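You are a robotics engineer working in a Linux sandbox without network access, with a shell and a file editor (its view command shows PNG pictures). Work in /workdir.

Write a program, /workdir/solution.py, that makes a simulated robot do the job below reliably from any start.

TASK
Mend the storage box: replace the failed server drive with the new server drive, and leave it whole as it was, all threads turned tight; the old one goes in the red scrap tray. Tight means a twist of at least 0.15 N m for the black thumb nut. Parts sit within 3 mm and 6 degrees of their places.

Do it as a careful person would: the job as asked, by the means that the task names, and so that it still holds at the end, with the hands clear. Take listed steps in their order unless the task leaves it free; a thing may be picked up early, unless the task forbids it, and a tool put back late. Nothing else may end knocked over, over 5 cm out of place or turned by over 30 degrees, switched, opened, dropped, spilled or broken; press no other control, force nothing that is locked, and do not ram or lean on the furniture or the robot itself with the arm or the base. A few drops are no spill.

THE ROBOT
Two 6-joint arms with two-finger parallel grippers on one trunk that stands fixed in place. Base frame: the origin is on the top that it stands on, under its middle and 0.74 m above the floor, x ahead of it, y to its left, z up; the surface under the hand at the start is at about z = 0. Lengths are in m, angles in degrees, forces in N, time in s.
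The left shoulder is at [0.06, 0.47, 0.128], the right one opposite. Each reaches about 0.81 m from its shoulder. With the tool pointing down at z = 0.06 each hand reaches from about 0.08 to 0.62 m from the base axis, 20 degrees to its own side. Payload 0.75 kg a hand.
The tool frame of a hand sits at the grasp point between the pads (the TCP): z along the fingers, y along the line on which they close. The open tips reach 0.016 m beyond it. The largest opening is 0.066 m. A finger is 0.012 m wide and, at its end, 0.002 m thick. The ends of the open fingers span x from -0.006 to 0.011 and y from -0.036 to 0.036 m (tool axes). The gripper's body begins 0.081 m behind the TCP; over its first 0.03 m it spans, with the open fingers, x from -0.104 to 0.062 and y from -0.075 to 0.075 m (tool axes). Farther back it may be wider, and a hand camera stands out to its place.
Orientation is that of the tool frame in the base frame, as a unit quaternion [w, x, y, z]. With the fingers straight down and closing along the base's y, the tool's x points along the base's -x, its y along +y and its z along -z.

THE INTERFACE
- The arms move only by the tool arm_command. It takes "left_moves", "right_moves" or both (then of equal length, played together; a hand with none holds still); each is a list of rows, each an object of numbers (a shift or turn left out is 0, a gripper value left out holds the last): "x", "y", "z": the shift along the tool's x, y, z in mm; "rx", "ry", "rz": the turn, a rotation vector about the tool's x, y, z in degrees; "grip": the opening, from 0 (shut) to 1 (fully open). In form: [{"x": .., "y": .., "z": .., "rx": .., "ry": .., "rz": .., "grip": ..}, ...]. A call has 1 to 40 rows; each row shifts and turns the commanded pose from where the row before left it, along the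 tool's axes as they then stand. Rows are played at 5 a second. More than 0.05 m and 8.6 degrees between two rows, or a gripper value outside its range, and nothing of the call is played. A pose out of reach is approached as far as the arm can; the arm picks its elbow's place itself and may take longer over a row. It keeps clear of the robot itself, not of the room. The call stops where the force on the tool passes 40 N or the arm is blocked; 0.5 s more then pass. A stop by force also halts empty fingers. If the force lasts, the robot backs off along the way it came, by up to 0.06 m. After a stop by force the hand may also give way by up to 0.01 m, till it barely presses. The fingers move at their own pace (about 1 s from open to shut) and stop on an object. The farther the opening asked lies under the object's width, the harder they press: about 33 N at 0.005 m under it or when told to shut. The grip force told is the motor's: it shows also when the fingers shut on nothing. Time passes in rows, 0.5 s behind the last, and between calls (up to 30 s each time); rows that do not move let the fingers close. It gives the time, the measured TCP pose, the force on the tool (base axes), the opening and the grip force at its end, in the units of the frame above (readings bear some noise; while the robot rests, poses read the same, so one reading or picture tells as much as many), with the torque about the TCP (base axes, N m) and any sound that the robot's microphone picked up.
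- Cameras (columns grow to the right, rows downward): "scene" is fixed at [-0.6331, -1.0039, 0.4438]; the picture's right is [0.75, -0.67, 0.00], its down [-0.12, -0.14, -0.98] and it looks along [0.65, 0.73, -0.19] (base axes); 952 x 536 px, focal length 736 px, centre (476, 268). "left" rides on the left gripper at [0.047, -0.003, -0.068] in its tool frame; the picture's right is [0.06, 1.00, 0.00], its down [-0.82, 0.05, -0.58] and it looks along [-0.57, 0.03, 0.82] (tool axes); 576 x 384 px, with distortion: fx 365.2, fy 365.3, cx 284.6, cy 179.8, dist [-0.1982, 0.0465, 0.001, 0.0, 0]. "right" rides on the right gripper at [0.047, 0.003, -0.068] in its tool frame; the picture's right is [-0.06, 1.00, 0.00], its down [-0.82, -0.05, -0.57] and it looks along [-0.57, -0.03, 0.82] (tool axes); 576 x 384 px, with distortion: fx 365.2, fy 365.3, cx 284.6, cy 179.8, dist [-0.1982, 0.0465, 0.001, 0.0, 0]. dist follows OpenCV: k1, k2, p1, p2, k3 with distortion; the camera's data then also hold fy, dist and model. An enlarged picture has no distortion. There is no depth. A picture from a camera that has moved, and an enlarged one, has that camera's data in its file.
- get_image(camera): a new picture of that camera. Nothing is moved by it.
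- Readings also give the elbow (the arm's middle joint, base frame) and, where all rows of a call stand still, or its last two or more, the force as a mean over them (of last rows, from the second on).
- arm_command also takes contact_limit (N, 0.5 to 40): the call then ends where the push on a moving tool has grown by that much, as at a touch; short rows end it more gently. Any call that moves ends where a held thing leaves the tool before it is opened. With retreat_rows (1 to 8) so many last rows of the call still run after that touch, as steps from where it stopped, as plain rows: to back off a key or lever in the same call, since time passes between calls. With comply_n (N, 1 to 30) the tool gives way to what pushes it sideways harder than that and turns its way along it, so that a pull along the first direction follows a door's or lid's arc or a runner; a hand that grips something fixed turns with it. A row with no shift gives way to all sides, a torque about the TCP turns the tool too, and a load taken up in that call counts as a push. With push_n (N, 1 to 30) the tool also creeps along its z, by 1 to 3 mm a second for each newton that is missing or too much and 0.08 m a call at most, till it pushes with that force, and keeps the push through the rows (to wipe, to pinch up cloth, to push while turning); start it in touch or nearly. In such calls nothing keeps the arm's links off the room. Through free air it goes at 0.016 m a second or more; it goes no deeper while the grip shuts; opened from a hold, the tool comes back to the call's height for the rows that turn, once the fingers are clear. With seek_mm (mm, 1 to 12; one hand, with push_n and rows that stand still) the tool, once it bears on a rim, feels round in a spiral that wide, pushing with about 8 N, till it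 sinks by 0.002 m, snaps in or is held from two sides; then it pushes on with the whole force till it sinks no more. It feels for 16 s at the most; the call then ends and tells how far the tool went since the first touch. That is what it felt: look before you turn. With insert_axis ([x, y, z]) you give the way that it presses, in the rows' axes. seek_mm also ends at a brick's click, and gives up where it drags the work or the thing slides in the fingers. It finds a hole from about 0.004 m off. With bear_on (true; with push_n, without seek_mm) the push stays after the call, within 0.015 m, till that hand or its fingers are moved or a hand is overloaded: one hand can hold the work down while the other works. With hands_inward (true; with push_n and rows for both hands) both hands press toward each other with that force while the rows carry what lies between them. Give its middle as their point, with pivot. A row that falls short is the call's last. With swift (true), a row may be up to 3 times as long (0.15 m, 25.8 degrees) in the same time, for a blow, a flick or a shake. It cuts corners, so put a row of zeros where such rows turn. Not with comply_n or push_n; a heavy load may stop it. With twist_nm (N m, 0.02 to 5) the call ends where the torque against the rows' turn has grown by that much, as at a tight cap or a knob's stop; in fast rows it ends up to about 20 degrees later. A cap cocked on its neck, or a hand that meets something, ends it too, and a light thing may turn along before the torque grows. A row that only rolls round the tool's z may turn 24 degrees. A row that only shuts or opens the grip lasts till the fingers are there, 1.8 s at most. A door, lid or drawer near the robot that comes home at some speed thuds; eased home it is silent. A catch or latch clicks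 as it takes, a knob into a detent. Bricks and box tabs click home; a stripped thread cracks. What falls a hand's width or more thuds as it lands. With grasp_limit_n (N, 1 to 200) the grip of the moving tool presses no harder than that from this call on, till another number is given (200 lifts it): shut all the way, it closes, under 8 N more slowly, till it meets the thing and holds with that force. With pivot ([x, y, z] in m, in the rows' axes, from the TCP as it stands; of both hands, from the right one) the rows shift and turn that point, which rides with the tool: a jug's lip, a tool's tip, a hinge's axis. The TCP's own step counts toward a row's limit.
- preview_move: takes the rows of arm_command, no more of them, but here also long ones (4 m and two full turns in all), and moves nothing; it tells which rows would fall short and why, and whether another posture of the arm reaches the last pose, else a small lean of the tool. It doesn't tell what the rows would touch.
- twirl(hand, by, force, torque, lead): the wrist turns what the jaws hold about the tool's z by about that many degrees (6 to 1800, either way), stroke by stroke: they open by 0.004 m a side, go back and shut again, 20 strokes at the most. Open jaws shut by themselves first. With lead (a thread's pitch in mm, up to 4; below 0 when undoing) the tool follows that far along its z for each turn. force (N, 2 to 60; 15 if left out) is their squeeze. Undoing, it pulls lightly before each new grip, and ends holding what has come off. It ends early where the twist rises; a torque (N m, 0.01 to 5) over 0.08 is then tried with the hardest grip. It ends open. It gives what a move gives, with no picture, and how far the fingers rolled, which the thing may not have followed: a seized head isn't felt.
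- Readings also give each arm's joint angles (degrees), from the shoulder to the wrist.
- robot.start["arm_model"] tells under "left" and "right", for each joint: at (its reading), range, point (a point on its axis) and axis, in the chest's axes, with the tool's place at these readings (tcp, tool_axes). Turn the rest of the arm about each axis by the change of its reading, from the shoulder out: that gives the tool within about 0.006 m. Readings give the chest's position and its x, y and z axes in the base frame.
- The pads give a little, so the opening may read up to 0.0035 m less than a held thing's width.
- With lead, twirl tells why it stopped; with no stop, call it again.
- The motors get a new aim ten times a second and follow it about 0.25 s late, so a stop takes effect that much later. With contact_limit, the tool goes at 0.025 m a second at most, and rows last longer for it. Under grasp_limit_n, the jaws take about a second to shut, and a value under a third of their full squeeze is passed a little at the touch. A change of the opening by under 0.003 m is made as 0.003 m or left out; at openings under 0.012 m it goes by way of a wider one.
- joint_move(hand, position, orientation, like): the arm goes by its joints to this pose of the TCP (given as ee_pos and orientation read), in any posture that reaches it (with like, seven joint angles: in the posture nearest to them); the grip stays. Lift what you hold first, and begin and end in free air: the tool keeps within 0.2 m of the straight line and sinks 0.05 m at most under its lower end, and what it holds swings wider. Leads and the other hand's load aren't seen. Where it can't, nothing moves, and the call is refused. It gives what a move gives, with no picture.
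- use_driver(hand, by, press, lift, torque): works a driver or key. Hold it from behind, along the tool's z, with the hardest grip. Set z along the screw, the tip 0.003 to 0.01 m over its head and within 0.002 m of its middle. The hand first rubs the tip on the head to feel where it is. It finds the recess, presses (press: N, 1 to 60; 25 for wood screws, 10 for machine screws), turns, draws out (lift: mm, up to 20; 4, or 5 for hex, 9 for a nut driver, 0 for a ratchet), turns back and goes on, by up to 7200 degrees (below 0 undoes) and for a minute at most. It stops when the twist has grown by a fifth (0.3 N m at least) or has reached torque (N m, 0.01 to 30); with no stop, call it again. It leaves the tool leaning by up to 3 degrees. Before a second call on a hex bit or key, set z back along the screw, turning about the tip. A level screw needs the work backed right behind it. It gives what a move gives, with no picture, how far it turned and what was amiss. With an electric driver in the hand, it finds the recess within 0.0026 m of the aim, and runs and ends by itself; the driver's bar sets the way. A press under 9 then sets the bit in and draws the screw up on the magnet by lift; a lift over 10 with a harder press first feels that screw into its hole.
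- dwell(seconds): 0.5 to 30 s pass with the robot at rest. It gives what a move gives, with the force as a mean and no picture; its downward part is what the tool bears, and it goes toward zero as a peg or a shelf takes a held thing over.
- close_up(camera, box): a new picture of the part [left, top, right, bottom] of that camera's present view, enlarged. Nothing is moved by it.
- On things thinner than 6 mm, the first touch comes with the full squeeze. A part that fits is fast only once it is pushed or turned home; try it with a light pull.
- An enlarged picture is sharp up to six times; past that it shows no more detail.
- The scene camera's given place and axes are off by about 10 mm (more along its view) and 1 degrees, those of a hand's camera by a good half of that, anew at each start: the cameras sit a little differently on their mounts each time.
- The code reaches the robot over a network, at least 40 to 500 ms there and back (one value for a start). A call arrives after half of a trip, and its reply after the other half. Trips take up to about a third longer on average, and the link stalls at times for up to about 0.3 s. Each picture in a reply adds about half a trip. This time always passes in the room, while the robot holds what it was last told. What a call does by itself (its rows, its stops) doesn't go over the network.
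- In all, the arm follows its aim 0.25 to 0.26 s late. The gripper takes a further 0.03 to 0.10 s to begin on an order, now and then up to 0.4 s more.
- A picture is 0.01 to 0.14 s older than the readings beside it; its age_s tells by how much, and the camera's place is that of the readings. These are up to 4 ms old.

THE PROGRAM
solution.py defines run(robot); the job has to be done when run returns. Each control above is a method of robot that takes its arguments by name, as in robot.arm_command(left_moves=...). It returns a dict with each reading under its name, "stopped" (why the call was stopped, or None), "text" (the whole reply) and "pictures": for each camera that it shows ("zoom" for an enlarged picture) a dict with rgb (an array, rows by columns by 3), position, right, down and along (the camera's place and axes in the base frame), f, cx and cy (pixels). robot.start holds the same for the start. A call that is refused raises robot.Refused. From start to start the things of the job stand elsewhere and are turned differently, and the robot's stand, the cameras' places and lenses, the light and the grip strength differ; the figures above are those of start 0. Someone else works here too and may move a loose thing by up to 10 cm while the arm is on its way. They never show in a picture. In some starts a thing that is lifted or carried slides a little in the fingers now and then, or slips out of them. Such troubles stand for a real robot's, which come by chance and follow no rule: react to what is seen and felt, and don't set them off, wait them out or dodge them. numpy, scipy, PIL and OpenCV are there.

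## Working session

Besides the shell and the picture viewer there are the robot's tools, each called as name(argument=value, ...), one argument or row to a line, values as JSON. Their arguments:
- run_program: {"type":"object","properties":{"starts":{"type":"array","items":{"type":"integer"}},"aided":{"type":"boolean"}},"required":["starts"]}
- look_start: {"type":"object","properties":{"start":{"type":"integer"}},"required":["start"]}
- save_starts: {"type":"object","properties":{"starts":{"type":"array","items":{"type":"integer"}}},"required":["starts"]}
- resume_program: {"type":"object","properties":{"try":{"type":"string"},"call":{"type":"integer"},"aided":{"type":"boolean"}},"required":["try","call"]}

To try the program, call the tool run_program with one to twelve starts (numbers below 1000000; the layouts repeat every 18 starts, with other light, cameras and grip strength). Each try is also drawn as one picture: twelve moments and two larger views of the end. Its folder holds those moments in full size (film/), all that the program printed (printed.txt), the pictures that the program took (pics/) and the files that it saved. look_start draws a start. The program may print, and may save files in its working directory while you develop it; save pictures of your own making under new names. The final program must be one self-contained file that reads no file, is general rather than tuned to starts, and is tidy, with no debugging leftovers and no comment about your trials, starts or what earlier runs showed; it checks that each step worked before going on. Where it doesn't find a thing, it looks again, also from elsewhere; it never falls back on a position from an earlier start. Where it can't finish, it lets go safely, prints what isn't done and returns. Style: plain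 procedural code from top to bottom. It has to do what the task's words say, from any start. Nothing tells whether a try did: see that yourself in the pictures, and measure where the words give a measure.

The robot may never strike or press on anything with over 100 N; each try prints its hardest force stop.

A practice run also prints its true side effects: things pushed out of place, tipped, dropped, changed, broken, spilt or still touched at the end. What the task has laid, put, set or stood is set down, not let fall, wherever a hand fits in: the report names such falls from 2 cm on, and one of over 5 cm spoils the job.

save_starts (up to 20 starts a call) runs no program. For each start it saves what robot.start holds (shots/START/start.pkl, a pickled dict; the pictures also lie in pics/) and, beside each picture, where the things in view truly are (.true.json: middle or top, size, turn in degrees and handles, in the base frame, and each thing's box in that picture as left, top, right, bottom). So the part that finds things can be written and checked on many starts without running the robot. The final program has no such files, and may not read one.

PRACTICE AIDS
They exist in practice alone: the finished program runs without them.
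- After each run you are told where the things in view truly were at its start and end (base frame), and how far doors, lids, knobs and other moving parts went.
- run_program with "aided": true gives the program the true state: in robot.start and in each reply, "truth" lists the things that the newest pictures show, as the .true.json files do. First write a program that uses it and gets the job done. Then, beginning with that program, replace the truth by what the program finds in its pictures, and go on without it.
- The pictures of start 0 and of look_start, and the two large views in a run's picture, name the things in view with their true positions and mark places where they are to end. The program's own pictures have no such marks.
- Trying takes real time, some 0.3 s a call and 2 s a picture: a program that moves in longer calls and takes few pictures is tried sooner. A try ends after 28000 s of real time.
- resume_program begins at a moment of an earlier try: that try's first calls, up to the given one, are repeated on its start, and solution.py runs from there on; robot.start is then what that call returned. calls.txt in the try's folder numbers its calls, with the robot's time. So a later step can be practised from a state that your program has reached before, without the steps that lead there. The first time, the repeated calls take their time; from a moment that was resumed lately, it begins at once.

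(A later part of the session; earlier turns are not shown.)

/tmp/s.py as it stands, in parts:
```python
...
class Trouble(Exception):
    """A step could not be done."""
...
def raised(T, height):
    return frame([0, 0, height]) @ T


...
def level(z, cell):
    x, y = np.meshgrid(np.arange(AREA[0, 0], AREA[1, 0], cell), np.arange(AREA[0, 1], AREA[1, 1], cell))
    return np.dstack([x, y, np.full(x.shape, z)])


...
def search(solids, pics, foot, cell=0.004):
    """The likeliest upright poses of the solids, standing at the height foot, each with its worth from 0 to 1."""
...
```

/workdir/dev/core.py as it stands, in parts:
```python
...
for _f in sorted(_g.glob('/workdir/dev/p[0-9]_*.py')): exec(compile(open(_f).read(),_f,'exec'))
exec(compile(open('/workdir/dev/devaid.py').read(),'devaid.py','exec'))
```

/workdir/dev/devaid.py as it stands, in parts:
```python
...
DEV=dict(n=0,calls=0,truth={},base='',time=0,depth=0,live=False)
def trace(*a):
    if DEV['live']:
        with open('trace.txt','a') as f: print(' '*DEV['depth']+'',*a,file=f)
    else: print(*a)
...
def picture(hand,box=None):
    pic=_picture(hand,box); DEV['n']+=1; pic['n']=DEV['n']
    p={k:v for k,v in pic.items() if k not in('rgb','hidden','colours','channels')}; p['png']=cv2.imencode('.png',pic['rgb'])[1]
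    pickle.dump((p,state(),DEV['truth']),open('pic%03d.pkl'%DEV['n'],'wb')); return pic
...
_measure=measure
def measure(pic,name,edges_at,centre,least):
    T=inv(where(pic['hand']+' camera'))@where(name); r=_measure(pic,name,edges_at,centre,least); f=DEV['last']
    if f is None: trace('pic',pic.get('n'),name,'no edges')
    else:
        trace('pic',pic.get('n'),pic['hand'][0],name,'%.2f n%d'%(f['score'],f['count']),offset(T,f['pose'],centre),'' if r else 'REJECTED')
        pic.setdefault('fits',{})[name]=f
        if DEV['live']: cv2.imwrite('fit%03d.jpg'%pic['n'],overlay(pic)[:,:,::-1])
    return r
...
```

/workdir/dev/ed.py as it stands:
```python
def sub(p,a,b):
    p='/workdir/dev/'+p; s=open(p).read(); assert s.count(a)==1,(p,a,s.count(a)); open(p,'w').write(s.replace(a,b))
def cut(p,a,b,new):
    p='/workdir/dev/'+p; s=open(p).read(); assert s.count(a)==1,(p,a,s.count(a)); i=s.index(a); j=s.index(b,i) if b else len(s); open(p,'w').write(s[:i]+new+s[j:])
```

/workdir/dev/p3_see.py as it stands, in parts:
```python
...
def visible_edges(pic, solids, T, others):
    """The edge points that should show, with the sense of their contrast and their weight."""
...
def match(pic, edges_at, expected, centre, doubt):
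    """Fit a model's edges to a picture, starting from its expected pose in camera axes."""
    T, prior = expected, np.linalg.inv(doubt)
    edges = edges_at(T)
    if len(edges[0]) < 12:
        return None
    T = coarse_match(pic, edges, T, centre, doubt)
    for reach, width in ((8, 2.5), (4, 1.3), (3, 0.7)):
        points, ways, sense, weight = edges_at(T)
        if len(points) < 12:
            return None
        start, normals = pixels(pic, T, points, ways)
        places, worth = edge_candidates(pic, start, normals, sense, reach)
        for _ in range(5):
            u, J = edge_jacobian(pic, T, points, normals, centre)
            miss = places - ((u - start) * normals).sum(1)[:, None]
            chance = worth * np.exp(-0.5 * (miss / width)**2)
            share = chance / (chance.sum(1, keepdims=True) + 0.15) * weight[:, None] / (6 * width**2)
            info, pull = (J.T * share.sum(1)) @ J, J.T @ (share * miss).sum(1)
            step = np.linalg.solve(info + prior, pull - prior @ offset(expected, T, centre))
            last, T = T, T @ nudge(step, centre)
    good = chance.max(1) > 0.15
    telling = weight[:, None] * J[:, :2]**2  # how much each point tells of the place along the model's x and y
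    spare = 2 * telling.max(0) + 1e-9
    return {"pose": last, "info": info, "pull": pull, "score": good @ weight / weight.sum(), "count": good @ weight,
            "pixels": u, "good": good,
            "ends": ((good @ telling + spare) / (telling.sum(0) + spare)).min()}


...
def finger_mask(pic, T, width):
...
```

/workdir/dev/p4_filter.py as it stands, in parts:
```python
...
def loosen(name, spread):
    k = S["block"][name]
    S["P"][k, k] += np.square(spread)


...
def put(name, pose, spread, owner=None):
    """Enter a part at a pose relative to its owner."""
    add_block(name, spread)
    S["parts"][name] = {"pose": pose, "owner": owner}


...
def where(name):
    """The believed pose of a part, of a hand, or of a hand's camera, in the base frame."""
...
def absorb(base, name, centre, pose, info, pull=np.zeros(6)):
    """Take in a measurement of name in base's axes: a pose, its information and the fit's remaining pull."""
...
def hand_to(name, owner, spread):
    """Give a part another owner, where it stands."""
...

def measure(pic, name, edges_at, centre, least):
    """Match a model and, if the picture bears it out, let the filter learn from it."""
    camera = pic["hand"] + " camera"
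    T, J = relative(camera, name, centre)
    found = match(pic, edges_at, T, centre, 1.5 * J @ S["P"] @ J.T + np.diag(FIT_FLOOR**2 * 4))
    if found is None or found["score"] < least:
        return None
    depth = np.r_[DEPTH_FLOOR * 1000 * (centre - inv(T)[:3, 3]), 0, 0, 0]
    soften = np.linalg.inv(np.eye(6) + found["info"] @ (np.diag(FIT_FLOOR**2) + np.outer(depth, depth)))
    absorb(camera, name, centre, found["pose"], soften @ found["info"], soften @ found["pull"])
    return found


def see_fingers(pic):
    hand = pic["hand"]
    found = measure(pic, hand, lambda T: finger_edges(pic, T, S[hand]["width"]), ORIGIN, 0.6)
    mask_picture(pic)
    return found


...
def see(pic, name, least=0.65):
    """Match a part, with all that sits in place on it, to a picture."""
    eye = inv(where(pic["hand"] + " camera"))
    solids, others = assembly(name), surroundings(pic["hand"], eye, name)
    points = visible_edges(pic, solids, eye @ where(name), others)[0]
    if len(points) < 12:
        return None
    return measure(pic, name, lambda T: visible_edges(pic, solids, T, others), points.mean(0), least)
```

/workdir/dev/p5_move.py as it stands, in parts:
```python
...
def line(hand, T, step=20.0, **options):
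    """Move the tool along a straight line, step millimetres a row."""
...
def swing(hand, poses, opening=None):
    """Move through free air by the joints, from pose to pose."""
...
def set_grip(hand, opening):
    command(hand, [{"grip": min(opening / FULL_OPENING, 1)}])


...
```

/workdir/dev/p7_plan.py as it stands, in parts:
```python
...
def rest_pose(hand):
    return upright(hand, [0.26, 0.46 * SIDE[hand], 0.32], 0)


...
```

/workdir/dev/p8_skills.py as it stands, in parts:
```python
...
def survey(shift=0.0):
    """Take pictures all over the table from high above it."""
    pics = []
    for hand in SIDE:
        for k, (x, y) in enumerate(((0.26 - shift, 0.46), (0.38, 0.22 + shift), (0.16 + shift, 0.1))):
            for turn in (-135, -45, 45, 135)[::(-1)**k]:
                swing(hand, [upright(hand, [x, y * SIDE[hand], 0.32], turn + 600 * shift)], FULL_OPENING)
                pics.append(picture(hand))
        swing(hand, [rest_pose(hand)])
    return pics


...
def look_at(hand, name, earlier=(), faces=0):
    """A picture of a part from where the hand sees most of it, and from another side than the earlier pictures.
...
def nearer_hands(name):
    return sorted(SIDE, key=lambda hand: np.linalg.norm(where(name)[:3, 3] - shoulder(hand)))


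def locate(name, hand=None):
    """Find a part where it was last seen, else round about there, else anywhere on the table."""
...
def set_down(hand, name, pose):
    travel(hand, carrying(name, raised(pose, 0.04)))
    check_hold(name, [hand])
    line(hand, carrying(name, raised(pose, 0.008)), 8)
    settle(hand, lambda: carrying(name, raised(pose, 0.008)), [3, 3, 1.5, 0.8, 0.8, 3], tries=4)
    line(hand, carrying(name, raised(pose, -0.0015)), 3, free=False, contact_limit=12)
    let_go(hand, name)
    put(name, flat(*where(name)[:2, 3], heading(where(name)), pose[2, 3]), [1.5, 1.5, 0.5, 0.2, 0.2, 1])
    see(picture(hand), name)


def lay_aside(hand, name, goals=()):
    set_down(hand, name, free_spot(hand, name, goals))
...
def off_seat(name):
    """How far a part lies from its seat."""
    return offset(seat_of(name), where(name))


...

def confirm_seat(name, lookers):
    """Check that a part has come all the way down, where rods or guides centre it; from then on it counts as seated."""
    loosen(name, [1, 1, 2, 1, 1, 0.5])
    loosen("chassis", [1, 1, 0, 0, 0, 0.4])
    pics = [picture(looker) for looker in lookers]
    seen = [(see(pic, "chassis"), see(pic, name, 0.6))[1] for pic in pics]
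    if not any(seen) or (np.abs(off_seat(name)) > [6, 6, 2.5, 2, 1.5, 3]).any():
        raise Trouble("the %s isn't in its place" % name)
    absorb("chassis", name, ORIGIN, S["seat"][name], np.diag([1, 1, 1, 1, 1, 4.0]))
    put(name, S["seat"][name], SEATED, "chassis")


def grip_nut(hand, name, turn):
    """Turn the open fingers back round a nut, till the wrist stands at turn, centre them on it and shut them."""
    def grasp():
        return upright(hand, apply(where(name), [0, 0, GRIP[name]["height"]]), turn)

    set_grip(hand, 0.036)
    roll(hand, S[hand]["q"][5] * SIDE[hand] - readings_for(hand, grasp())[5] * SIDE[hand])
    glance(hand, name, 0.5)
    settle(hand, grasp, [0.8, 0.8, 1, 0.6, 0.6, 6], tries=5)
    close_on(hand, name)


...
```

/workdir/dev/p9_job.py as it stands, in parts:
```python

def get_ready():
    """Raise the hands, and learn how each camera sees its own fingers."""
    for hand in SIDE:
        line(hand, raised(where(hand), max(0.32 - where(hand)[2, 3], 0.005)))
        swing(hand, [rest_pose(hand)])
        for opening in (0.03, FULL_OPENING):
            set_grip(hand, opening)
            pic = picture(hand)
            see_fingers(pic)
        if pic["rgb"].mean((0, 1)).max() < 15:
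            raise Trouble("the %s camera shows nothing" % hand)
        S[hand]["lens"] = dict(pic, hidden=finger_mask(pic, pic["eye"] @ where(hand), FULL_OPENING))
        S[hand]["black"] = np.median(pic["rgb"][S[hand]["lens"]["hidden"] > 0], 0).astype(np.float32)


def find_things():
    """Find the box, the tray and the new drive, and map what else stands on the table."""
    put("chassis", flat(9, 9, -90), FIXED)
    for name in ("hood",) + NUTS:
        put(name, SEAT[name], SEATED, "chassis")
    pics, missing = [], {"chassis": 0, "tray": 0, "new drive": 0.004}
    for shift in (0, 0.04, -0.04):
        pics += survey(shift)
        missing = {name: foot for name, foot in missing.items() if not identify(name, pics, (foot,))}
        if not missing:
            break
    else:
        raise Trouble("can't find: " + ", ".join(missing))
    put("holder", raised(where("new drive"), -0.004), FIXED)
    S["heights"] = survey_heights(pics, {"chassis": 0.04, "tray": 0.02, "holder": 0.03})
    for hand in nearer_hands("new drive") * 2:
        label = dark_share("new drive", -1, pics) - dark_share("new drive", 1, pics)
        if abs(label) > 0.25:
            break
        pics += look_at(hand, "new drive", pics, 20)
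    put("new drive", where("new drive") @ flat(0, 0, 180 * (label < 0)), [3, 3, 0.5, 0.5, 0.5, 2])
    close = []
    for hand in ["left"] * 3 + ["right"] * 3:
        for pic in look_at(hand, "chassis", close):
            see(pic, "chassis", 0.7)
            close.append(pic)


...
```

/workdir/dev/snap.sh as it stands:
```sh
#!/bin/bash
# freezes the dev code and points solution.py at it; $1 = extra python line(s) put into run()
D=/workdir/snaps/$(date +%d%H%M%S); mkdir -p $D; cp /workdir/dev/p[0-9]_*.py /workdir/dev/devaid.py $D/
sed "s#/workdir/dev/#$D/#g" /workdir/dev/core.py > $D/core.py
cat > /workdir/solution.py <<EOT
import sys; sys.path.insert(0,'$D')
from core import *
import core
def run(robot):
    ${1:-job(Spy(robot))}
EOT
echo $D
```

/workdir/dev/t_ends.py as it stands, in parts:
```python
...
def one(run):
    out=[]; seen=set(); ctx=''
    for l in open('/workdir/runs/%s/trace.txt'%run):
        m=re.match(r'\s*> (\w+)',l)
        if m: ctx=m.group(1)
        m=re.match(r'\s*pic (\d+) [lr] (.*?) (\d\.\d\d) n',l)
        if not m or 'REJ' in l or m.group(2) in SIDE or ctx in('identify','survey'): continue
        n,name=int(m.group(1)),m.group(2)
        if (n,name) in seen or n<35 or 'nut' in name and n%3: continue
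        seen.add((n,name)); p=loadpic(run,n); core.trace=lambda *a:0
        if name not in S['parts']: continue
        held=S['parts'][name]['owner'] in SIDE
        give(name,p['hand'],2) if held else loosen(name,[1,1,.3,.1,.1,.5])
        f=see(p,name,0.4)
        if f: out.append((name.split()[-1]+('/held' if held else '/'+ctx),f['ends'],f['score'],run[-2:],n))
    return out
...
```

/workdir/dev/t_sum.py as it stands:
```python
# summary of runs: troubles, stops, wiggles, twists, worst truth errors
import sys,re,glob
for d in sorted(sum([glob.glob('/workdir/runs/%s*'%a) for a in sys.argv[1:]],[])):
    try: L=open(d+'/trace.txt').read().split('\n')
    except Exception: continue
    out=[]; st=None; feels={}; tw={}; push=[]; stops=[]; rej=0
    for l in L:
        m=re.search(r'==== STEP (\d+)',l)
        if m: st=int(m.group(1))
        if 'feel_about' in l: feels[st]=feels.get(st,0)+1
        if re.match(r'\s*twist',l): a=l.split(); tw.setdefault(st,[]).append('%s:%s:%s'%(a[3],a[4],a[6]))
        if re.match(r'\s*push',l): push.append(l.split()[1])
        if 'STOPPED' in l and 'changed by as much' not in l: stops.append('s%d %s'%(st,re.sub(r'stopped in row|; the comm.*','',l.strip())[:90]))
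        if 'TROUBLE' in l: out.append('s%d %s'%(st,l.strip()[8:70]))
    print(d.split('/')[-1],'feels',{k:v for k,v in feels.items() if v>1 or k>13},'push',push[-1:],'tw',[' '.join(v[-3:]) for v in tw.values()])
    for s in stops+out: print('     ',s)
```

View /workdir/pics/a.png

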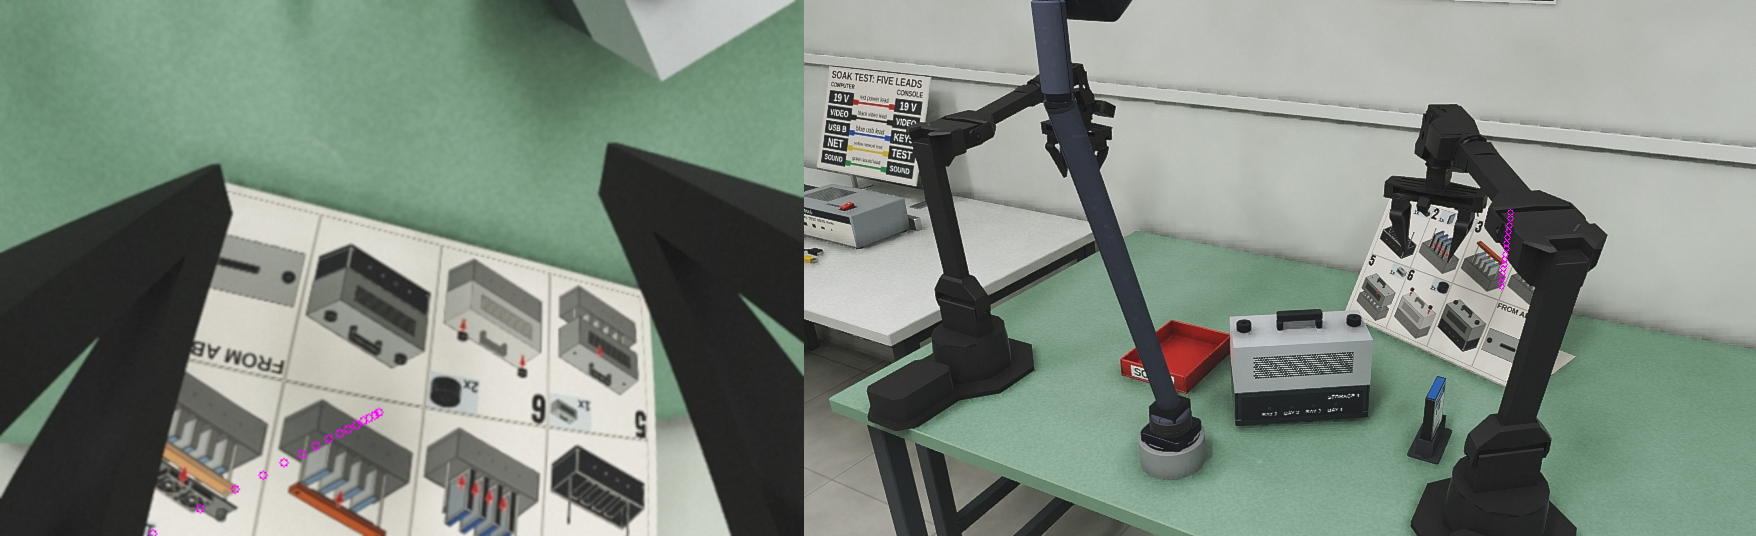

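```bash
cd /workdir/dev; python3 - <<'E'
from ed import *
sub('p4_filter.py','''def measure(pic, name, edges_at, centre, least):
    """Match a model and, if the picture bears it out, let the filter learn from it."""''','''def measure(pic, name, edges_at, centre, least, each_way=0.0):
    """Match a model and, if enough of its edges show, also along each of its two axes, let the filter learn from it."""''')
sub('p4_filter.py','''    if found is None or found["score"] < least:''','''    if found is None or found["score"] < least or found["each way"] < each_way:''')
sub('p4_filter.py','''    return measure(pic, name, lambda T: visible_edges(pic, solids, T, others), points.mean(0), least)''','''    loose = S["parts"][name]["owner"] is None and name != "chassis"
    return measure(pic, name, lambda T: visible_edges(pic, solids, T, others), points.mean(0), least, 0.35 * loose)''')
sub('p3_see.py','''"ends": ((good''','''"each way": ((good''')
sub('devaid.py','''def measure(pic,name,edges_at,centre,least):
    T=inv(where(pic['hand']+' camera'))@where(name); r=_measure(pic,name,edges_at,centre,least); f=DEV['last']''','''def measure(pic,name,edges_at,centre,least,each=0):
    T=inv(where(pic['hand']+' camera'))@where(name); r=_measure(pic,name,edges_at,centre,least,each); f=DEV['last']''')
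sub('devaid.py',"""'%.2f n%d'%(f['score'],f['count']),""","""'%.2f n%d e%.2f'%(f['score'],f['count'],f['each way']),""")
cut('p8_skills.py','def confirm_seat','def grip_nut','''def looks_seated(name, pics):
    """Measure a part and the box, each by itself, and tell whether the part lies on its seat."""
    hand_to(name, None, [1, 1, 2, 1, 1, 0.5])
    loosen("chassis", [1, 1, 0, 0, 0, 0.4])
    seen = [(see(pic, "chassis"), see(pic, name, 0.6))[1] for pic in pics]
    hand_to(name, "chassis", FIXED)
    trace('seat', off_seat(name))
    return any(seen) and (np.abs(off_seat(name)) < [6, 6, 3, 2, 1.5, 3]).all()


def confirm_seat(name, lookers):
    """Check that a part has come all the way down, where rods or guides centre it; from then on it counts as seated."""
    pics = [picture(looker) for looker in lookers]
    further = (looks_seated(name, look_at(hand, name, pics)) for hand in nearer_hands("chassis"))
    if not looks_seated(name, pics) and not any(further):
        raise Trouble("the %s isn't in its place" % name)
    absorb("chassis", name, ORIGIN, S["seat"][name], np.diag([1, 1, 1, 1, 1, 4.0]))
    put(name, S["seat"][name], SEATED, "chassis")


''')
cut('p9_job.py','def get_ready','def find_things','''def get_ready():
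    """Raise the hands, and learn how each camera sees its own fingers."""
    for hand in SIDE:
        line(hand, raised(where(hand), max(0.32 - where(hand)[2, 3], 0.005)))
        swing(hand, [rest_pose(hand)])
    for hand in SIDE:
        for opening in (0.03, FULL_OPENING):
            set_grip(hand, opening)
            pic = picture(hand)
            see_fingers(pic)
        if pic["rgb"].std() < 5:
            raise Trouble("the %s camera shows nothing" % hand)
        S[hand]["lens"] = dict(pic, hidden=finger_mask(pic, pic["eye"] @ where(hand), FULL_OPENING))
        S[hand]["black"] = np.median(pic["rgb"][S[hand]["lens"]["hidden"] > 0], 0).astype(np.float32)


''')
sub('p5_move.py','''    for hand in SIDE:
        pic = robot.start''','''    S["heights"] = np.full(level(0, CELL).shape[:2], HIGHEST, np.float32)
    for hand in SIDE:
        pic = robot.start''')
E
sed -i "s/f\['ends'\]/f['each way']/" t_ends.py
cd ../runs; for d in 033* 036* 037* 039* 040* 042*; do [ -f $d/trace.txt ] && python3 - $d <<'E'
import sys,re
d=sys.argv[1]; st=None; last=set()
for l in open(d+'/trace.txt'):
    m=re.search(r'==== STEP (\d+)',l)
    if m: st=int(m.group(1))
    if 'TRUTH' in l:
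        now=set(m for m in re.findall(r'([a-z][a-z ]*)\[([^\]]*)\](?: TILT\d+)? at',l))
        names={n.replace('step ','').replace('trouble ','').strip():v for n,v in now}
        new={n:v for n,v in names.items() if n not in last}
        if new: print(d,'s%d'%st,new)
        last=set(names)
    if '> identify' in l and st>1: print(d,'s%d'%st,l.strip())
    if 'slipped' in l: print(d,'s%d'%st,l.strip())
E
done 2>&1 | cut -c1-150 | awk '!seen[$1 $2 $4 $5]++' | head -70
```

```text
033_start0 s4 {'left nut': '  8 621  -1'}
033_start0 s10 {'left nut': '  8 621  -1'}
033_start1 s6 > identify chassis . 0 #293
033_start1 s7 {'left nut': ' 37 402   0'}
033_start1 s9 {'right nut': ' -41 -398   -1'}
033_start1 s10 {'left nut': ' 37 402   0'}
033_start1 s14 {'right nut': '  85 -331 -151'}
033_start4 s7 {'right nut': ' 171 -295    0'}
033_start4 s12 > identify bridge . 0 #481
033_start4 s13 {'right nut': ' 171 -295    0'}
036_start10 s4 {'right nut': '  63 -317    0'}
036_start10 s8 {'right nut': '  62 -317    0'}
036_start10 s11 {'right nut': '  62 -317    0'}
036_start10 s14 {'right nut': ' 189 -253 -150'}
036_start10 s14 TROUBLE the left nut has slipped out of the fingers
036_start10 s14 {'hood': '  0 -36  -1', 'chassis': ' -2 -37  -1', 'left nut': ' -1 -37  67'}
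036_start10 s14 > identify left nut . 0 #738
036_start10 s14 {'bridge': ' -1 -37   0'}
036_start3 s8 {'right nut': ' 24 -77   0'}
036_start3 s10 {'right nut': ' 24 -77   0'}
036_start3 s14 {'left nut': '-52 -24   0'}
036_start3 s14 > identify left nut . 0 #529
036_start6 s6 {'left nut': '-18 178   0'}
036_start6 s10 {'left nut': '-18 179   0'}
036_start6 s13 {'left nut': '-18 179   0'}
036_start8 s6 {'right nut': '  17 -397    0'}
036_start8 s12 {'left nut': '-21 400   0'}
036_start8 s13 TROUBLE the hood has slipped out of the fingers
036_start8 s13 {'right nut': '-21   3   0', 'hood': ' 35 238 205'}
036_start8 s13 > identify hood . 0 #533
036_start9 s6 > identify chassis . 0 #272
036_start9 s7 > identify chassis . 0 #304
036_start9 s10 {'right nut': '   0 -259    0'}
036_start9 s14 TROUBLE the left nut has slipped out of the fingers
036_start9 s14 {'chassis': '-13 -38   0', 'hood': '-13 -38  -1', 'left nut': '-10 -34  65'}
036_start9 s14 > identify left nut . 0 #752
037_start11 s9 {'left nut': '-60  60   0'}
037_start12 s10 {'left nut': '245 305   0'}
037_start13 s6 {'right nut': ' 183 -295    0'}
037_start13 s13 {'right nut': ' 183 -295    0'}
037_start15 s6 > identify chassis . 0 #279
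037_start15 s6 {'left nut': '-199  298    0'}
037_start15 s10 {'left nut': '-199  298    0'}
037_start15 s11 {'bar': ' 8 97  1'}
037_start15 s11 > identify bar . 0 #422
037_start16 s6 > identify chassis . 0 #262
037_start16 s12 {'left nut': '-59 -60   0'}
037_start16 s15 > identify right nut . 0 #673
037_start16 s15 {'right nut': '  68 -194 -151'}
037_start17 s4 {'right nut': ' -38 -400    0'}
037_start17 s12 {'bridge': '-4 63  0'}
037_start17 s12 > identify bridge . 0 #437
037_start17 s12 TROUBLE the bridge has slipped out of the fingers
037_start17 s14 {'right nut': '  31 -292 -150'}
037_start20 s9 > identify chassis . 0 #348
037_start20 s9 {'chassis': ' 9 17 -1'}
037_start20 s9 {'chassis': ' 8 28 -1'}
037_start6 s6 {'left nut': '-16 177   0'}
037_start6 s10 {'left nut': '-16 178   0'}
037_start6 s13 {'left nut': '-16 178   0'}
037_start9 s6 > identify chassis . 0 #284
039_start11 s12 {'bridge': ' 32 -84   0'}
039_start11 s12 > identify bridge . 0 #446
039_start12 s4 {'right nut': ' -221 -1014     0', 'hood': '16 22  0'}
039_start12 s13 {'left nut': ' 226 1022    0'}
039_start15 s6 > identify chassis . 0 #296
039_start15 s6 {'right nut': ' -252 -1081     0'}
039_start15 s13 {'right nut': ' -252 -1081     0'}
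039_start16 s10 {'right nut': ' -95 -100    0'}
039_start16 s15 {'right nut': '45 48  0'}
```

```bash
cd /workdir/dev; python3 - <<'E'
from ed import *
sub('p8_skills.py','''    see(picture(hand), name)


def lay_aside''','''    if not see(picture(hand), name, 0.6):
        locate(name, hand)


def lay_aside''')
E
./snap.sh; python3 -c "import core"
```

```text
/workdir/snaps/29073857
```

run_program(
  starts=[57,58,59,60,61,62,63,64,65,66,67,68],
  aided=true,
)

```text
start 57: the program ran to its end; ended at 1837 s after 847 calls; force stops 0; side effects: none; picture: runs/043_start57/film.png
truly, at the start (base frame, m): storage box chassis middle [0.113, 0.199, 0.079], turned -82.0 degrees; storage box hood middle [0.113, 0.199, 0.125], turned -82.0 degrees; new server drive middle [0.258, -0.045, 0.054], turned -90.0 degrees; black thumb nut middle [0.1, 0.288, 0.158], turned -82.0 degrees; black thumb nut middle [0.125, 0.11, 0.158], turned -82.0 degrees; scrap tray top [0.33, 0.337, 0.004], turned -89.0 degrees; red scrap tray middle [0.33, 0.337, 0.018], turned -89.0 degrees; leaflet middle [0.461, -0.166, 0.133], turned -75.0 degrees
truly, at the end (base frame, m): storage box chassis middle [0.113, 0.199, 0.079], turned -82.0 degrees; fan bridge middle [0.113, 0.198, 0.139], turned -82.0 degrees; storage box hood middle [0.112, 0.199, 0.125], turned -82.0 degrees; black thumb nut middle [0.421, 0.44, 0.008], turned 120.0 degrees; black thumb nut middle [0.504, 0.536, 0.008], turned 81.0 degrees; failed server drive middle [0.33, 0.334, 0.054], turned -90.0 degrees; scrap tray top [0.33, 0.337, 0.004], turned -89.0 degrees; red scrap tray middle [0.33, 0.337, 0.018], turned -89.0 degrees; leaflet middle [0.461, -0.166, 0.133], turned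 -75.0 degrees
step 2 #152 Trouble: the left nut has slipped out of the fingers
step 11 #415 Trouble: the bar has slipped out of the fingers
step 13 #532 Trouble: the hood isn't where it was
step 14 #656 Trouble: the left nut doesn't take the thread
step 14 #752 Trouble: the left nut doesn't take the thread
step 14 #842 Trouble: the left nut doesn't take the thread
Trouble: the left nut has slipped out of the fingers
Not done: tightening the left nut, tightening the right nut, drawing back the hands

start 58: the program ran to its end; ended at 1821 s after 954 calls; force stops 0; side effects: none; picture: runs/043_start58/film.png
truly, at the start (base frame, m): storage box chassis middle [0.222, -0.031, 0.079], turned -152.0 degrees; storage box hood middle [0.222, -0.031, 0.125], turned -152.0 degrees; new server drive middle [0.158, -0.245, 0.054], turned -90.0 degrees; black thumb nut middle [0.301, 0.01, 0.158], turned -152.0 degrees; black thumb nut middle [0.142, -0.073, 0.158], turned -152.0 degrees; red scrap tray middle [0.193, 0.245, 0.018], turned -90.0 degrees; leaflet middle [0.562, -0.26, 0.133], turned -77.0 degrees
truly, at the end (base frame, m): storage box chassis middle [0.222, -0.03, 0.079], turned -152.0 degrees; storage box hood middle [0.222, -0.03, 0.125], turned -152.0 degrees; black thumb nut middle [0.301, 0.012, 0.158], turned 13.0 degrees; black thumb nut middle [0.143, -0.073, 0.158], turned 67.0 degrees; failed server drive middle [0.193, 0.244, 0.054], turned -90.0 degrees; red scrap tray middle [0.193, 0.245, 0.018], turned -90.0 degrees; leaflet middle [0.562, -0.26, 0.133], turned -77.0 degrees
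step 10 #453 Trouble: the new drive doesn't go into its bay
step 11 #513 Trouble: the bar isn't where it was
The box is mended.

start 59: the program ran to its end; ended at 991 s after 500 calls; force stops 0; side effects: none; picture: runs/043_start59/film.png
truly, at the start (base frame, m): storage box chassis middle [0.161, -0.027, 0.079], turned -82.0 degrees; storage box hood middle [0.161, -0.027, 0.125], turned -82.0 degrees; new server drive middle [0.258, -0.195, 0.054], turned -90.0 degrees; black thumb nut middle [0.148, 0.062, 0.158], turned -82.0 degrees; black thumb nut middle [0.174, -0.116, 0.158], turned -82.0 degrees; scrap tray top [0.36, 0.135, 0.004], turned -180.0 degrees; red scrap tray middle [0.36, 0.135, 0.018], turned -180.0 degrees; leaflet middle [0.494, -0.255, 0.133], turned -76.0 degrees
truly, at the end (base frame, m): storage box chassis middle [0.161, -0.027, 0.079], turned -82.0 degrees; orange clamp bar middle [0.161, -0.027, 0.123], turned -81.0 degrees; fan bridge middle [0.161, -0.027, 0.139], turned -81.0 degrees; storage box hood middle [0.497, -0.635, 0.056], turned 0.0 degrees; server drive middle [0.153, 0.027, 0.066], turned -82.0 degrees; server drive middle [0.159, -0.009, 0.066], turned -82.0 degrees; new server drive middle [0.164, -0.044, 0.066], turned -82.0 degrees; server drive middle [0.169, -0.08, 0.066], turned -82.0 degrees; black thumb nut middle [0.347, 0.362, 0.008], turned 79.0 degrees; black thumb nut middle [0.336, -0.614, 0.008], turned -79.0 degrees; failed server drive middle [0.379, 0.101, 0.054], turned 136.0 degrees; scrap tray top [0.36, 0.135, 0.004], turned -180.0 degrees; red scrap tray middle [0.36, 0.135, 0.018], turned -180.0 degrees; leaflet middle [0.494, -0.255, 0.133], turned -76.0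 degrees
step 13 #499 Trouble: the left arm has no free way
Trouble: the left arm has no free way
Trouble: the left arm has no free way
Trouble: the left arm has no free way
Trouble: the left arm has no free way
Trouble: the left arm has no free way
Trouble: the left arm has no free way
Trouble: the left arm has no free way
Not done: putting on the hood, tightening the left nut, tightening the right nut, drawing back the hands

start 60: the program ran to its end; ended at 1705 s after 794 calls; force stops 0; side effects: none; picture: runs/043_start60/film.png
truly, at the start (base frame, m): storage box chassis middle [0.146, -0.011, 0.079], turned -74.0 degrees; storage box hood middle [0.146, -0.011, 0.125], turned -74.0 degrees; new server drive middle [0.108, -0.245, 0.054], turned -90.0 degrees; black thumb nut middle [0.121, 0.075, 0.158], turned -74.0 degrees; black thumb nut middle [0.171, -0.098, 0.158], turned -74.0 degrees; scrap tray top [0.143, 0.245, 0.004], turned -90.0 degrees; red scrap tray middle [0.143, 0.245, 0.018], turned -90.0 degrees; leaflet middle [0.396, -0.327, 0.133], turned -98.0 degrees
truly, at the end (base frame, m): storage box chassis middle [0.145, -0.011, 0.079], turned -74.0 degrees; storage box hood middle [0.144, -0.012, 0.125], turned -74.0 degrees; black thumb nut middle [0.121, 0.076, 0.158], turned -22.0 degrees; black thumb nut middle [0.169, -0.098, 0.158], turned -171.0 degrees; failed server drive middle [0.142, 0.245, 0.054], turned -90.0 degrees; scrap tray top [0.143, 0.245, 0.004], turned -90.0 degrees; leaflet middle [0.396, -0.327, 0.133], turned -98.0 degrees; red scrap tray middle [0.143, 0.245, 0.018], turned -90.0 degrees
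step 12 #471 Trouble: the bridge isn't where it was
The box is mended.

start 61: the program ran to its end; ended at 1454 s after 759 calls; force stops 0; side effects: none; picture: runs/043_start61/film.png
truly, at the start (base frame, m): storage box chassis middle [0.182, 0.002, 0.079], turned -46.0 degrees; storage box hood middle [0.182, 0.002, 0.125], turned -46.0 degrees; new server drive middle [0.258, -0.145, 0.054], turned -90.0 degrees; black thumb nut middle [0.119, 0.067, 0.158], turned -46.0 degrees; black thumb nut middle [0.244, -0.062, 0.158], turned -46.0 degrees; scrap tray top [0.334, 0.23, 0.004], turned -98.0 degrees; leaflet middle [0.519, -0.181, 0.133], turned -71.0 degrees; red scrap tray middle [0.334, 0.23, 0.018], turned -98.0 degrees
truly, at the end (base frame, m): storage box chassis middle [0.182, 0.002, 0.079], turned -47.0 degrees; storage box hood middle [0.181, 0.002, 0.125], turned -47.0 degrees; black thumb nut middle [0.12, 0.067, 0.158], turned -7.0 degrees; black thumb nut middle [0.243, -0.064, 0.158], turned -134.0 degrees; failed server drive middle [0.331, 0.232, 0.054], turned -97.0 degrees; red scrap tray middle [0.334, 0.23, 0.018], turned -98.0 degrees; leaflet middle [0.519, -0.181, 0.133], turned -71.0 degrees
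step 12 #452 Trouble: the bridge isn't where it was
The box is mended.

start 62: the program ran to its end; ended at 1506 s after 783 calls; force stops 0; side effects: none; picture: runs/043_start62/film.png
truly, at the start (base frame, m): storage box chassis middle [0.248, -0.067, 0.079], turned -63.0 degrees; storage box hood middle [0.248, -0.067, 0.125], turned -63.0 degrees; new server drive middle [0.258, -0.245, 0.054], turned -90.0 degrees; black thumb nut middle [0.207, 0.013, 0.158], turned -63.0 degrees; black thumb nut middle [0.289, -0.147, 0.158], turned -63.0 degrees; scrap tray top [0.293, 0.245, 0.004], turned -90.0 degrees; red scrap tray middle [0.293, 0.245, 0.018], turned -90.0 degrees; leaflet middle [0.612, -0.269, 0.133], turned -81.0 degrees
truly, at the end (base frame, m): storage box chassis middle [0.248, -0.067, 0.079], turned -63.0 degrees; storage box hood middle [0.248, -0.068, 0.125], turned -63.0 degrees; black thumb nut middle [0.207, 0.013, 0.158], turned -115.0 degrees; black thumb nut middle [0.289, -0.147, 0.158], turned -157.0 degrees; failed server drive middle [0.296, 0.243, 0.054], turned -90.0 degrees; scrap tray top [0.293, 0.245, 0.004], turned -90.0 degrees; red scrap tray middle [0.293, 0.245, 0.018], turned -90.0 degrees
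The box is mended.

start 63: the program ran to its end; ended at 1663 s after 857 calls; force stops 0; side effects: none; picture: runs/043_start63/film.png
truly, at the start (base frame, m): storage box chassis middle [0.216, -0.059, 0.079], turned -107.0 degrees; storage box hood middle [0.216, -0.059, 0.125], turned -107.0 degrees; new server drive middle [0.158, -0.295, 0.054], turned -90.0 degrees; black thumb nut middle [0.243, 0.027, 0.158], turned -107.0 degrees; black thumb nut middle [0.19, -0.145, 0.158], turned -107.0 degrees; scrap tray top [0.193, 0.195, 0.004], turned -90.0 degrees; red scrap tray middle [0.193, 0.195, 0.018], turned -90.0 degrees; leaflet middle [0.606, -0.254, 0.133], turned -89.0 degrees
truly, at the end (base frame, m): storage box chassis middle [0.208, -0.067, 0.079], turned -105.0 degrees; storage box hood middle [0.207, -0.068, 0.125], turned -105.0 degrees; black thumb nut middle [0.232, 0.019, 0.158], turned -2.0 degrees; black thumb nut middle [0.185, -0.154, 0.158], turned 155.0 degrees; failed server drive middle [0.159, 0.175, 0.054], turned -1.0 degrees; scrap tray top [0.193, 0.195, 0.004], turned -90.0 degrees; red scrap tray middle [0.193, 0.195, 0.018], turned -90.0 degrees
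step 15 #749 Trouble: the fingers didn't close on the right nut
The box is mended.

start 64: the program ran to its end; ended at 1701 s after 766 calls; force stops 0; side effects: none; picture: runs/043_start64/film.png
truly, at the start (base frame, m): storage box chassis middle [0.186, -0.027, 0.079], turned -88.0 degrees; storage box hood middle [0.186, -0.027, 0.125], turned -88.0 degrees; new server drive middle [0.108, -0.295, 0.054], turned -90.0 degrees; black thumb nut middle [0.182, 0.063, 0.158], turned -88.0 degrees; black thumb nut middle [0.19, -0.117, 0.158], turned -88.0 degrees; scrap tray top [0.143, 0.195, 0.004], turned -90.0 degrees; red scrap tray middle [0.143, 0.195, 0.018], turned -90.0 degrees; leaflet middle [0.316, -0.486, 0.133], turned -84.0 degrees
truly, at the end (base frame, m): storage box chassis middle [0.184, -0.027, 0.079], turned -88.0 degrees; storage box hood middle [0.183, -0.027, 0.125], turned -88.0 degrees; black thumb nut middle [0.181, 0.063, 0.158], turned -46.0 degrees; black thumb nut middle [0.187, -0.117, 0.159], turned -162.0 degrees; failed server drive middle [0.143, 0.195, 0.054], turned -90.0 degrees; scrap tray top [0.143, 0.195, 0.004], turned -90.0 degrees; leaflet middle [0.316, -0.486, 0.133], turned -84.0 degrees; red scrap tray middle [0.143, 0.195, 0.018], turned -90.0 degrees
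The box is mended.

start 65: the program ran to its end; ended at 1443 s after 731 calls; force stops 0; side effects: none; picture: runs/043_start65/film.png
truly, at the start (base frame, m): storage box chassis middle [0.153, -0.178, 0.079], turned -48.0 degrees; storage box hood middle [0.153, -0.178, 0.125], turned -48.0 degrees; new server drive middle [0.158, -0.345, 0.054], turned -90.0 degrees; black thumb nut middle [0.092, -0.112, 0.158], turned -48.0 degrees; black thumb nut middle [0.213, -0.245, 0.158], turned -48.0 degrees; scrap tray top [0.193, 0.145, 0.004], turned -90.0 degrees; leaflet middle [0.544, -0.352, 0.133], turned -104.0 degrees
truly, at the end (base frame, m): storage box chassis middle [0.151, -0.18, 0.079], turned -48.0 degrees; storage box hood middle [0.151, -0.181, 0.125], turned -48.0 degrees; black thumb nut middle [0.091, -0.113, 0.158], turned -2.0 degrees; black thumb nut middle [0.212, -0.247, 0.159], turned -135.0 degrees; failed server drive middle [0.159, 0.126, 0.054], turned 0.0 degrees; leaflet middle [0.544, -0.352, 0.133], turned -104.0 degrees; red scrap tray middle [0.193, 0.145, 0.018], turned -90.0 degrees
The box is mended.

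start 66: the program ran to its end; ended at 868 s after 354 calls; force stops 0; side effects: none; picture: runs/043_start66/film.png
truly, at the start (base frame, m): storage box chassis middle [0.183, -0.048, 0.079], turned -67.0 degrees; storage box hood middle [0.183, -0.048, 0.125], turned -67.0 degrees; new server drive middle [0.258, -0.245, 0.054], turned -90.0 degrees; black thumb nut middle [0.148, 0.035, 0.158], turned -67.0 degrees; black thumb nut middle [0.218, -0.131, 0.158], turned -67.0 degrees; scrap tray top [0.293, 0.245, 0.004], turned -90.0 degrees; red scrap tray middle [0.293, 0.245, 0.018], turned -90.0 degrees; leaflet middle [0.509, -0.315, 0.133], turned -98.0 degrees
truly, at the end (base frame, m): storage box chassis middle [0.183, -0.048, 0.079], turned -67.0 degrees; storage box hood middle [0.183, -0.048, 0.125], turned -67.0 degrees; new server drive middle [0.258, -0.245, 0.054], turned -90.0 degrees; black thumb nut middle [0.4, 0.285, 0.011], turned -54.0 degrees; black thumb nut middle [0.218, -0.131, 0.158], turned -67.0 degrees; scrap tray top [0.293, 0.245, 0.004], turned -90.0 degrees; leaflet middle [0.509, -0.315, 0.133], turned -98.0 degrees; red scrap tray middle [0.293, 0.245, 0.018], turned -90.0 degrees
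step 2 #183 Trouble: the left nut has slipped out of the fingers
step 2 #241 Trouble: the left nut can't be found
step 2 #297 Trouble: the left nut can't be found
step 2 #353 Trouble: the left nut can't be found
Not done: undoing the left nut, undoing the right nut, taking off the hood, taking off the fan bridge, taking off the clamp bar, finding the failed drive, scrapping the failed drive, fitting the new drive, putting on the clamp bar, putting on the fan bridge, putting on the hood, tightening the left nut, tightening the right nut, drawing back the hands

start 67: the program ran to its end; ended at 1016 s after 479 calls; force stops 0; side effects: none; picture: runs/043_start67/film.png
truly, at the start (base frame, m): storage box chassis middle [0.279, -0.038, 0.079], turned -116.0 degrees; storage box hood middle [0.279, -0.038, 0.125], turned -116.0 degrees; new server drive middle [0.208, -0.195, 0.054], turned -90.0 degrees; black thumb nut middle [0.318, 0.043, 0.158], turned -116.0 degrees; black thumb nut middle [0.24, -0.119, 0.158], turned -116.0 degrees; scrap tray top [0.265, 0.187, 0.004], turned 82.0 degrees; red scrap tray middle [0.265, 0.187, 0.018], turned 82.0 degrees; leaflet middle [0.589, -0.172, 0.133], turned -86.0 degrees
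truly, at the end (base frame, m): storage box chassis middle [0.279, -0.038, 0.079], turned -116.0 degrees; orange clamp bar middle [0.279, -0.038, 0.123], turned -116.0 degrees; fan bridge middle [0.279, -0.038, 0.139], turned -116.0 degrees; storage box hood middle [0.335, -0.356, 0.056], turned -179.0 degrees; server drive middle [0.303, 0.011, 0.066], turned -116.0 degrees; server drive middle [0.287, -0.022, 0.066], turned -116.0 degrees; new server drive middle [0.208, -0.195, 0.054], turned -90.0 degrees; server drive middle [0.256, -0.086, 0.066], turned -116.0 degrees; black thumb nut middle [0.483, 0.304, 0.008], turned 24.0 degrees; black thumb nut middle [0.375, -0.517, 0.008], turned -100.0 degrees; failed server drive middle [0.271, -0.054, 0.066], turned -116.0 degrees; scrap tray top [0.265, 0.187, 0.004], turned 82.0 degrees; red scrap tray middle [0.265, 0.187, 0.018], turned 82.0 degrees
step 6 #299 Trouble: the bridge has slipped out of the fingers
step 6 #360 Trouble: the bridge can't be found
step 6 #419 Trouble: the bridge can't be found
step 6 #478 Trouble: the bridge can't be found
Not done: taking off the fan bridge, taking off the clamp bar, finding the failed drive, scrapping the failed drive, fitting the new drive, putting on the clamp bar, putting on the fan bridge, putting on the hood, tightening the left nut, tightening the right nut, drawing back the hands

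start 68: the program ran to its end; ended at 1766 s after 838 calls; force stops 0; side effects: none; picture: runs/043_start68/film.png
truly, at the start (base frame, m): storage box chassis middle [0.278, -0.048, 0.079], turned -98.0 degrees; storage box hood middle [0.278, -0.048, 0.125], turned -98.0 degrees; new server drive middle [0.158, -0.195, 0.054], turned -90.0 degrees; black thumb nut middle [0.291, 0.041, 0.158], turned -98.0 degrees; black thumb nut middle [0.266, -0.137, 0.158], turned -98.0 degrees; scrap tray top [0.237, 0.192, 0.004], turned 2.0 degrees; red scrap tray middle [0.237, 0.192, 0.018], turned 2.0 degrees; leaflet middle [0.548, -0.227, 0.133], turned -106.0 degrees
truly, at the end (base frame, m): storage box chassis middle [0.276, -0.047, 0.079], turned -98.0 degrees; storage box hood middle [0.276, -0.047, 0.125], turned -98.0 degrees; black thumb nut middle [0.288, 0.042, 0.158], turned -34.0 degrees; black thumb nut middle [0.265, -0.136, 0.158], turned -140.0 degrees; failed server drive middle [0.22, 0.154, 0.054], turned 2.0 degrees; scrap tray top [0.237, 0.192, 0.004], turned 2.0 degrees; red scrap tray middle [0.237, 0.192, 0.018], turned 2.0 degrees; leaflet middle [0.548, -0.227, 0.133], turned -106.0 degrees
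The box is mended.
```

```bash
cd /workdir; python3 dev/t_sum.py 043 | cut -c1-220
```

```text
043_start57 feels {11: 5, 14: 12} push ['24'] tw []
      s2 [152 STOPPED]  9 (left hand): the held thing left the tool
      s11 [415 STOPPED]  10 (left hand): the held thing left the tool
      s14 [845 STOPPED]  17 (left hand): the held thing left the tool
      s2 the left nut has slipped out of the fingers
      s11 the bar has slipped out of the fingers
      s13 the hood isn't where it was
      s14 the left nut doesn't take the thread
      s14 the left nut doesn't take the thread
      s14 the left nut doesn't take the thread
043_start58 feels {11: 2} push ['18'] tw ['7:200:0.27 7:210:0.05 8:10:0.24', '6:110:0.36 6:120:0.06 7:10:0.48']
      s10 the new drive doesn't go into its bay
      s11 the bar isn't where it was
043_start59 feels {} push ['12'] tw []
      s13 the left arm has no free way
043_start60 feels {11: 3} push ['24'] tw ['6:280:0.23 6:290:0.23 6:300:0.27', '7:40:0.23 7:50:0.22 7:60:0.34']
      s12 the bridge isn't where it was
043_start61 feels {} push ['12'] tw ['6:270:0.29 6:280:0.34 6:290:0.38', '6:40:0.16 6:50:-0.02 7:10:0.09']
      s12 the bridge isn't where it was
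043_start62 feels {12: 2} push ['30'] tw ['6:250:0.24 6:260:0.31 6:270:0.30', '7:10:0.23 7:20:0.25 7:30:0.31']
043_start63 feels {15: 1} push ['18'] tw ['6:250:0.25 6:260:0.33 6:270:0.28', '6:70:0.24 6:80:0.30 6:90:0.31']
      s15 the fingers didn't close on the right nut
043_start64 feels {} push ['24'] tw ['6:280:0.27 6:290:0.28 6:300:0.30', '6:30:0.23 6:40:0.27 6:50:0.24']
043_start65 feels {} push ['24'] tw ['7:20:0.17 7:30:0.25 7:40:0.28', '6:20:0.22 6:30:0.05 7:10:0.31']
043_start66 feels {} push [] tw []
      s2 [183 STOPPED]  14 (left hand): the held thing left the tool
      s2 the left nut has slipped out of the fingers
      s2 the left nut can't be found
      s2 the left nut can't be found
      s2 the left nut can't be found
043_start67 feels {} push [] tw []
      s6 [299 STOPPED]  8 (right hand): the held thing left the tool
      s6 the bridge has slipped out of the fingers
      s6 the bridge can't be found
      s6 the bridge can't be found
      s6 the bridge can't be found
043_start68 feels {} push ['18'] tw ['6:280:0.27 6:290:0.33 6:300:0.40', '6:40:0.20 6:50:0.26 6:60:0.29']
```

```bash
cd /workdir/runs; for s in 57 66 67; do echo "=== $s"; grep -n -B9 -A3 "slipped out" 043_start$s/trace.txt | cut -c1-230; done
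```

```text
=== 57
162-  pull 2 [-0.8  0.3  1.9] [0.5, -0.2, -0.9]
163-  pull 2 [-0.5  1.1  2.7] [0.8, -0.5, -1.3]
164-  pull 3 [-0.5  0.7  5. ] [-0.8, 1.4, -0.7]
165- = comes_off left -> True F[-0.8  1.4 -0.7] w22.3 #149
166- = line left (108 294 201 y-105 t1) -> None [ 0.2  1.  -1.2] F[ 0.5 -0.9  0.9] w22.3 #150
167- = free_spot left left nut -> (370 560 0 y0 t0)  #150
168- > set_down left left nut (370 560 0 y0 t0) #150
169-    [152 STOPPED] stopped in row 9 (left hand): the held thing left the tool; the commanded pose is now the measured one
170-    [152 arm_command] stopped in row 9 (left hand): the held thing left the tool; the commanded pose is now the measured one
171: TROUBLE the left nut has slipped out of the fingers
172- TRUTH trouble chassis[7 6 0] hood[ 9  6 -1] tray[ 4  5 -1] new drive[8 3 0] left nut[26 11 -1] TILT180 at [0.346, 0.546, 0.008] right nut[9 6 1]
173- > free_hands #153
174-   = line left (371 557 146 y-180 t0) -> None [-1.8  0.1 -3.8] F[ 0.3  0.4 -1.8] w7.9 #155
--
545-    = settle left . -> 0.8651 [ 0.4 -0.9 -0.2  0.1 -0.   0.2] #410
546-    pic 109 l bar 1.00 n156 e1.00 [-0.2 -0.1  0.1 -0.   0.1 -0. ] 
547-   = close_on left bar -> None F[1.2 0.7 1.2] w23.0 #412
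548-   = line left (331 159 59 y-150 t0) -> None [-0.6  0.4 -4.8] F[ 3.6 -3.1 -2.1] w23.0 #413
549-    pic 110 l bar 0.98 n120 e0.83 [ 0.8 -1.3 -0.2  0.1  0.1  0.4] 
550-    pic 110 l bar 0.99 n123 e0.92 [ 1.6 -1.3 -0.4  0.1  0.3  0.4] 
551-   = check_hold bar . -> None off seat [ 72.6 204.6 -80.8   0.3   0.7 112.4] #414
552-   [415 STOPPED] stopped in row 10 (left hand): the held thing left the tool; the commanded pose is now the measured one
553-   [415 arm_command] heard: thud | stopped in row 10 (left hand): the held thing left the tool; the commanded pose is now the measured one
554: TROUBLE the bar has slipped out of the fingers
555- TRUTH trouble chassis[5 4 1] hood[ 4  5 -1] bridge[5 4 0] bar[  5   4 -35] at [0.326, 0.155, 0.042] tray[ 4  4 -1] old drive[ 5  4 -1] new drive[5 4 1] left nut[ 5  5 -1] TILT180 right nut[ 4  5 -1]
556- > free_hands #416
557-  = travel left (260 460 320 y177 t0) -> None [-4.8  4.5  0.9] F[-1.4 -0.5 -1.5] w66.0 #418
=== 66
161- = close_on left left nut -> None F[-0.3  0.7  0.6] w21.3 #178
162-  pull 2 [0.2 0.2 1.9] [-1.4, 1.8, -1.5]
163-  pull 2 [ 0.3 -1.5  5.6] [0.6, -1.3, 0.5]
164- = comes_off left -> True F[ 0.6 -1.3  0.5] w21.3 #181
165- = line left (153 34 201 y-108 t1) -> None [-0.   0.4 -1.9] F[-0.2  2.3 -1.9] w21.3 #182
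166- = free_spot left left nut -> (510 380 0 y0 t0)  #182
167- > set_down left left nut (510 380 0 y0 t0) #182
168-   [183 STOPPED] stopped in row 14 (left hand): the held thing left the tool; the commanded pose is now the measured one
169-   [183 arm_command] heard: thud | stopped in row 14 (left hand): the held thing left the tool; the commanded pose is now the measured one
170: TROUBLE the left nut has slipped out of the fingers
171- TRUTH trouble chassis[6 1 0] hood[ 6  1 -1] tray[ 1  2 -1] new drive[11  2  0] left nut[ 19 -86  -3] TILT90 at [0.4, 0.285, 0.011] right nut[7 1 1]
172- > free_hands #184
173-  = travel left (260 460 320 y177 t0) -> None [-0.9  1.6 -2.1] F[ 0.5 -0.6  0.9] w66.1 #186
=== 67
301-    pic 73 r chassis 0.77 n278 e0.67 [ 0.1 -0.1 -0.1 -0.  -0.1  0.1] 
302-    pic 73 r bridge 0.80 n161 e0.77 [ 0.1  0.   0.1  0.  -0.1 -0. ] 
303-    = line right (280 -40 150 y-117 t0) -> None [-0.6 -1.1  1.3] F[-0.9 -2.1 -0.8] w65.9 #295
304-    = settle right . -> 0.6398 [-0.6 -0.6  0.1  0.   0.2 -0. ] #296
305-    pic 74 r chassis 0.87 n259 e0.74 [ 0.3  0.   0.1 -0.  -0.  -0.1] 
306-    pic 74 r bridge 0.87 n256 e0.74 [ 0.1 -0.   0.1  0.  -0.   0. ] 
307-   = close_on right bridge -> None F[-0.4 -2.1 -0.1] w49.1 #298
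308-    [299 STOPPED] stopped in row 8 (right hand): the held thing left the tool; the commanded pose is now the measured one
309-    [299 arm_command] stopped in row 8 (right hand): the held thing left the tool; the commanded pose is now the measured one
310: TROUBLE the bridge has slipped out of the fingers
311- TRUTH trouble chassis[ 1 -2  0] hood[-4 -4  0] bridge[   1   -2 -130] at [0.279, -0.038, 0.139] bar[ 1 -2  0] tray[ 1 -2 -1] new drive[-1 -1  0] left nut[ 7 -4  0] right nut[-113 -825    0] at [0.483, 0.304, 0.008]
312- > free_hands #300
313-  = travel right (260 -460 320 y-177 t0) -> None [-2.  -2.7 -1.9] F[1.  0.1 1.3] w66.0 #302
```

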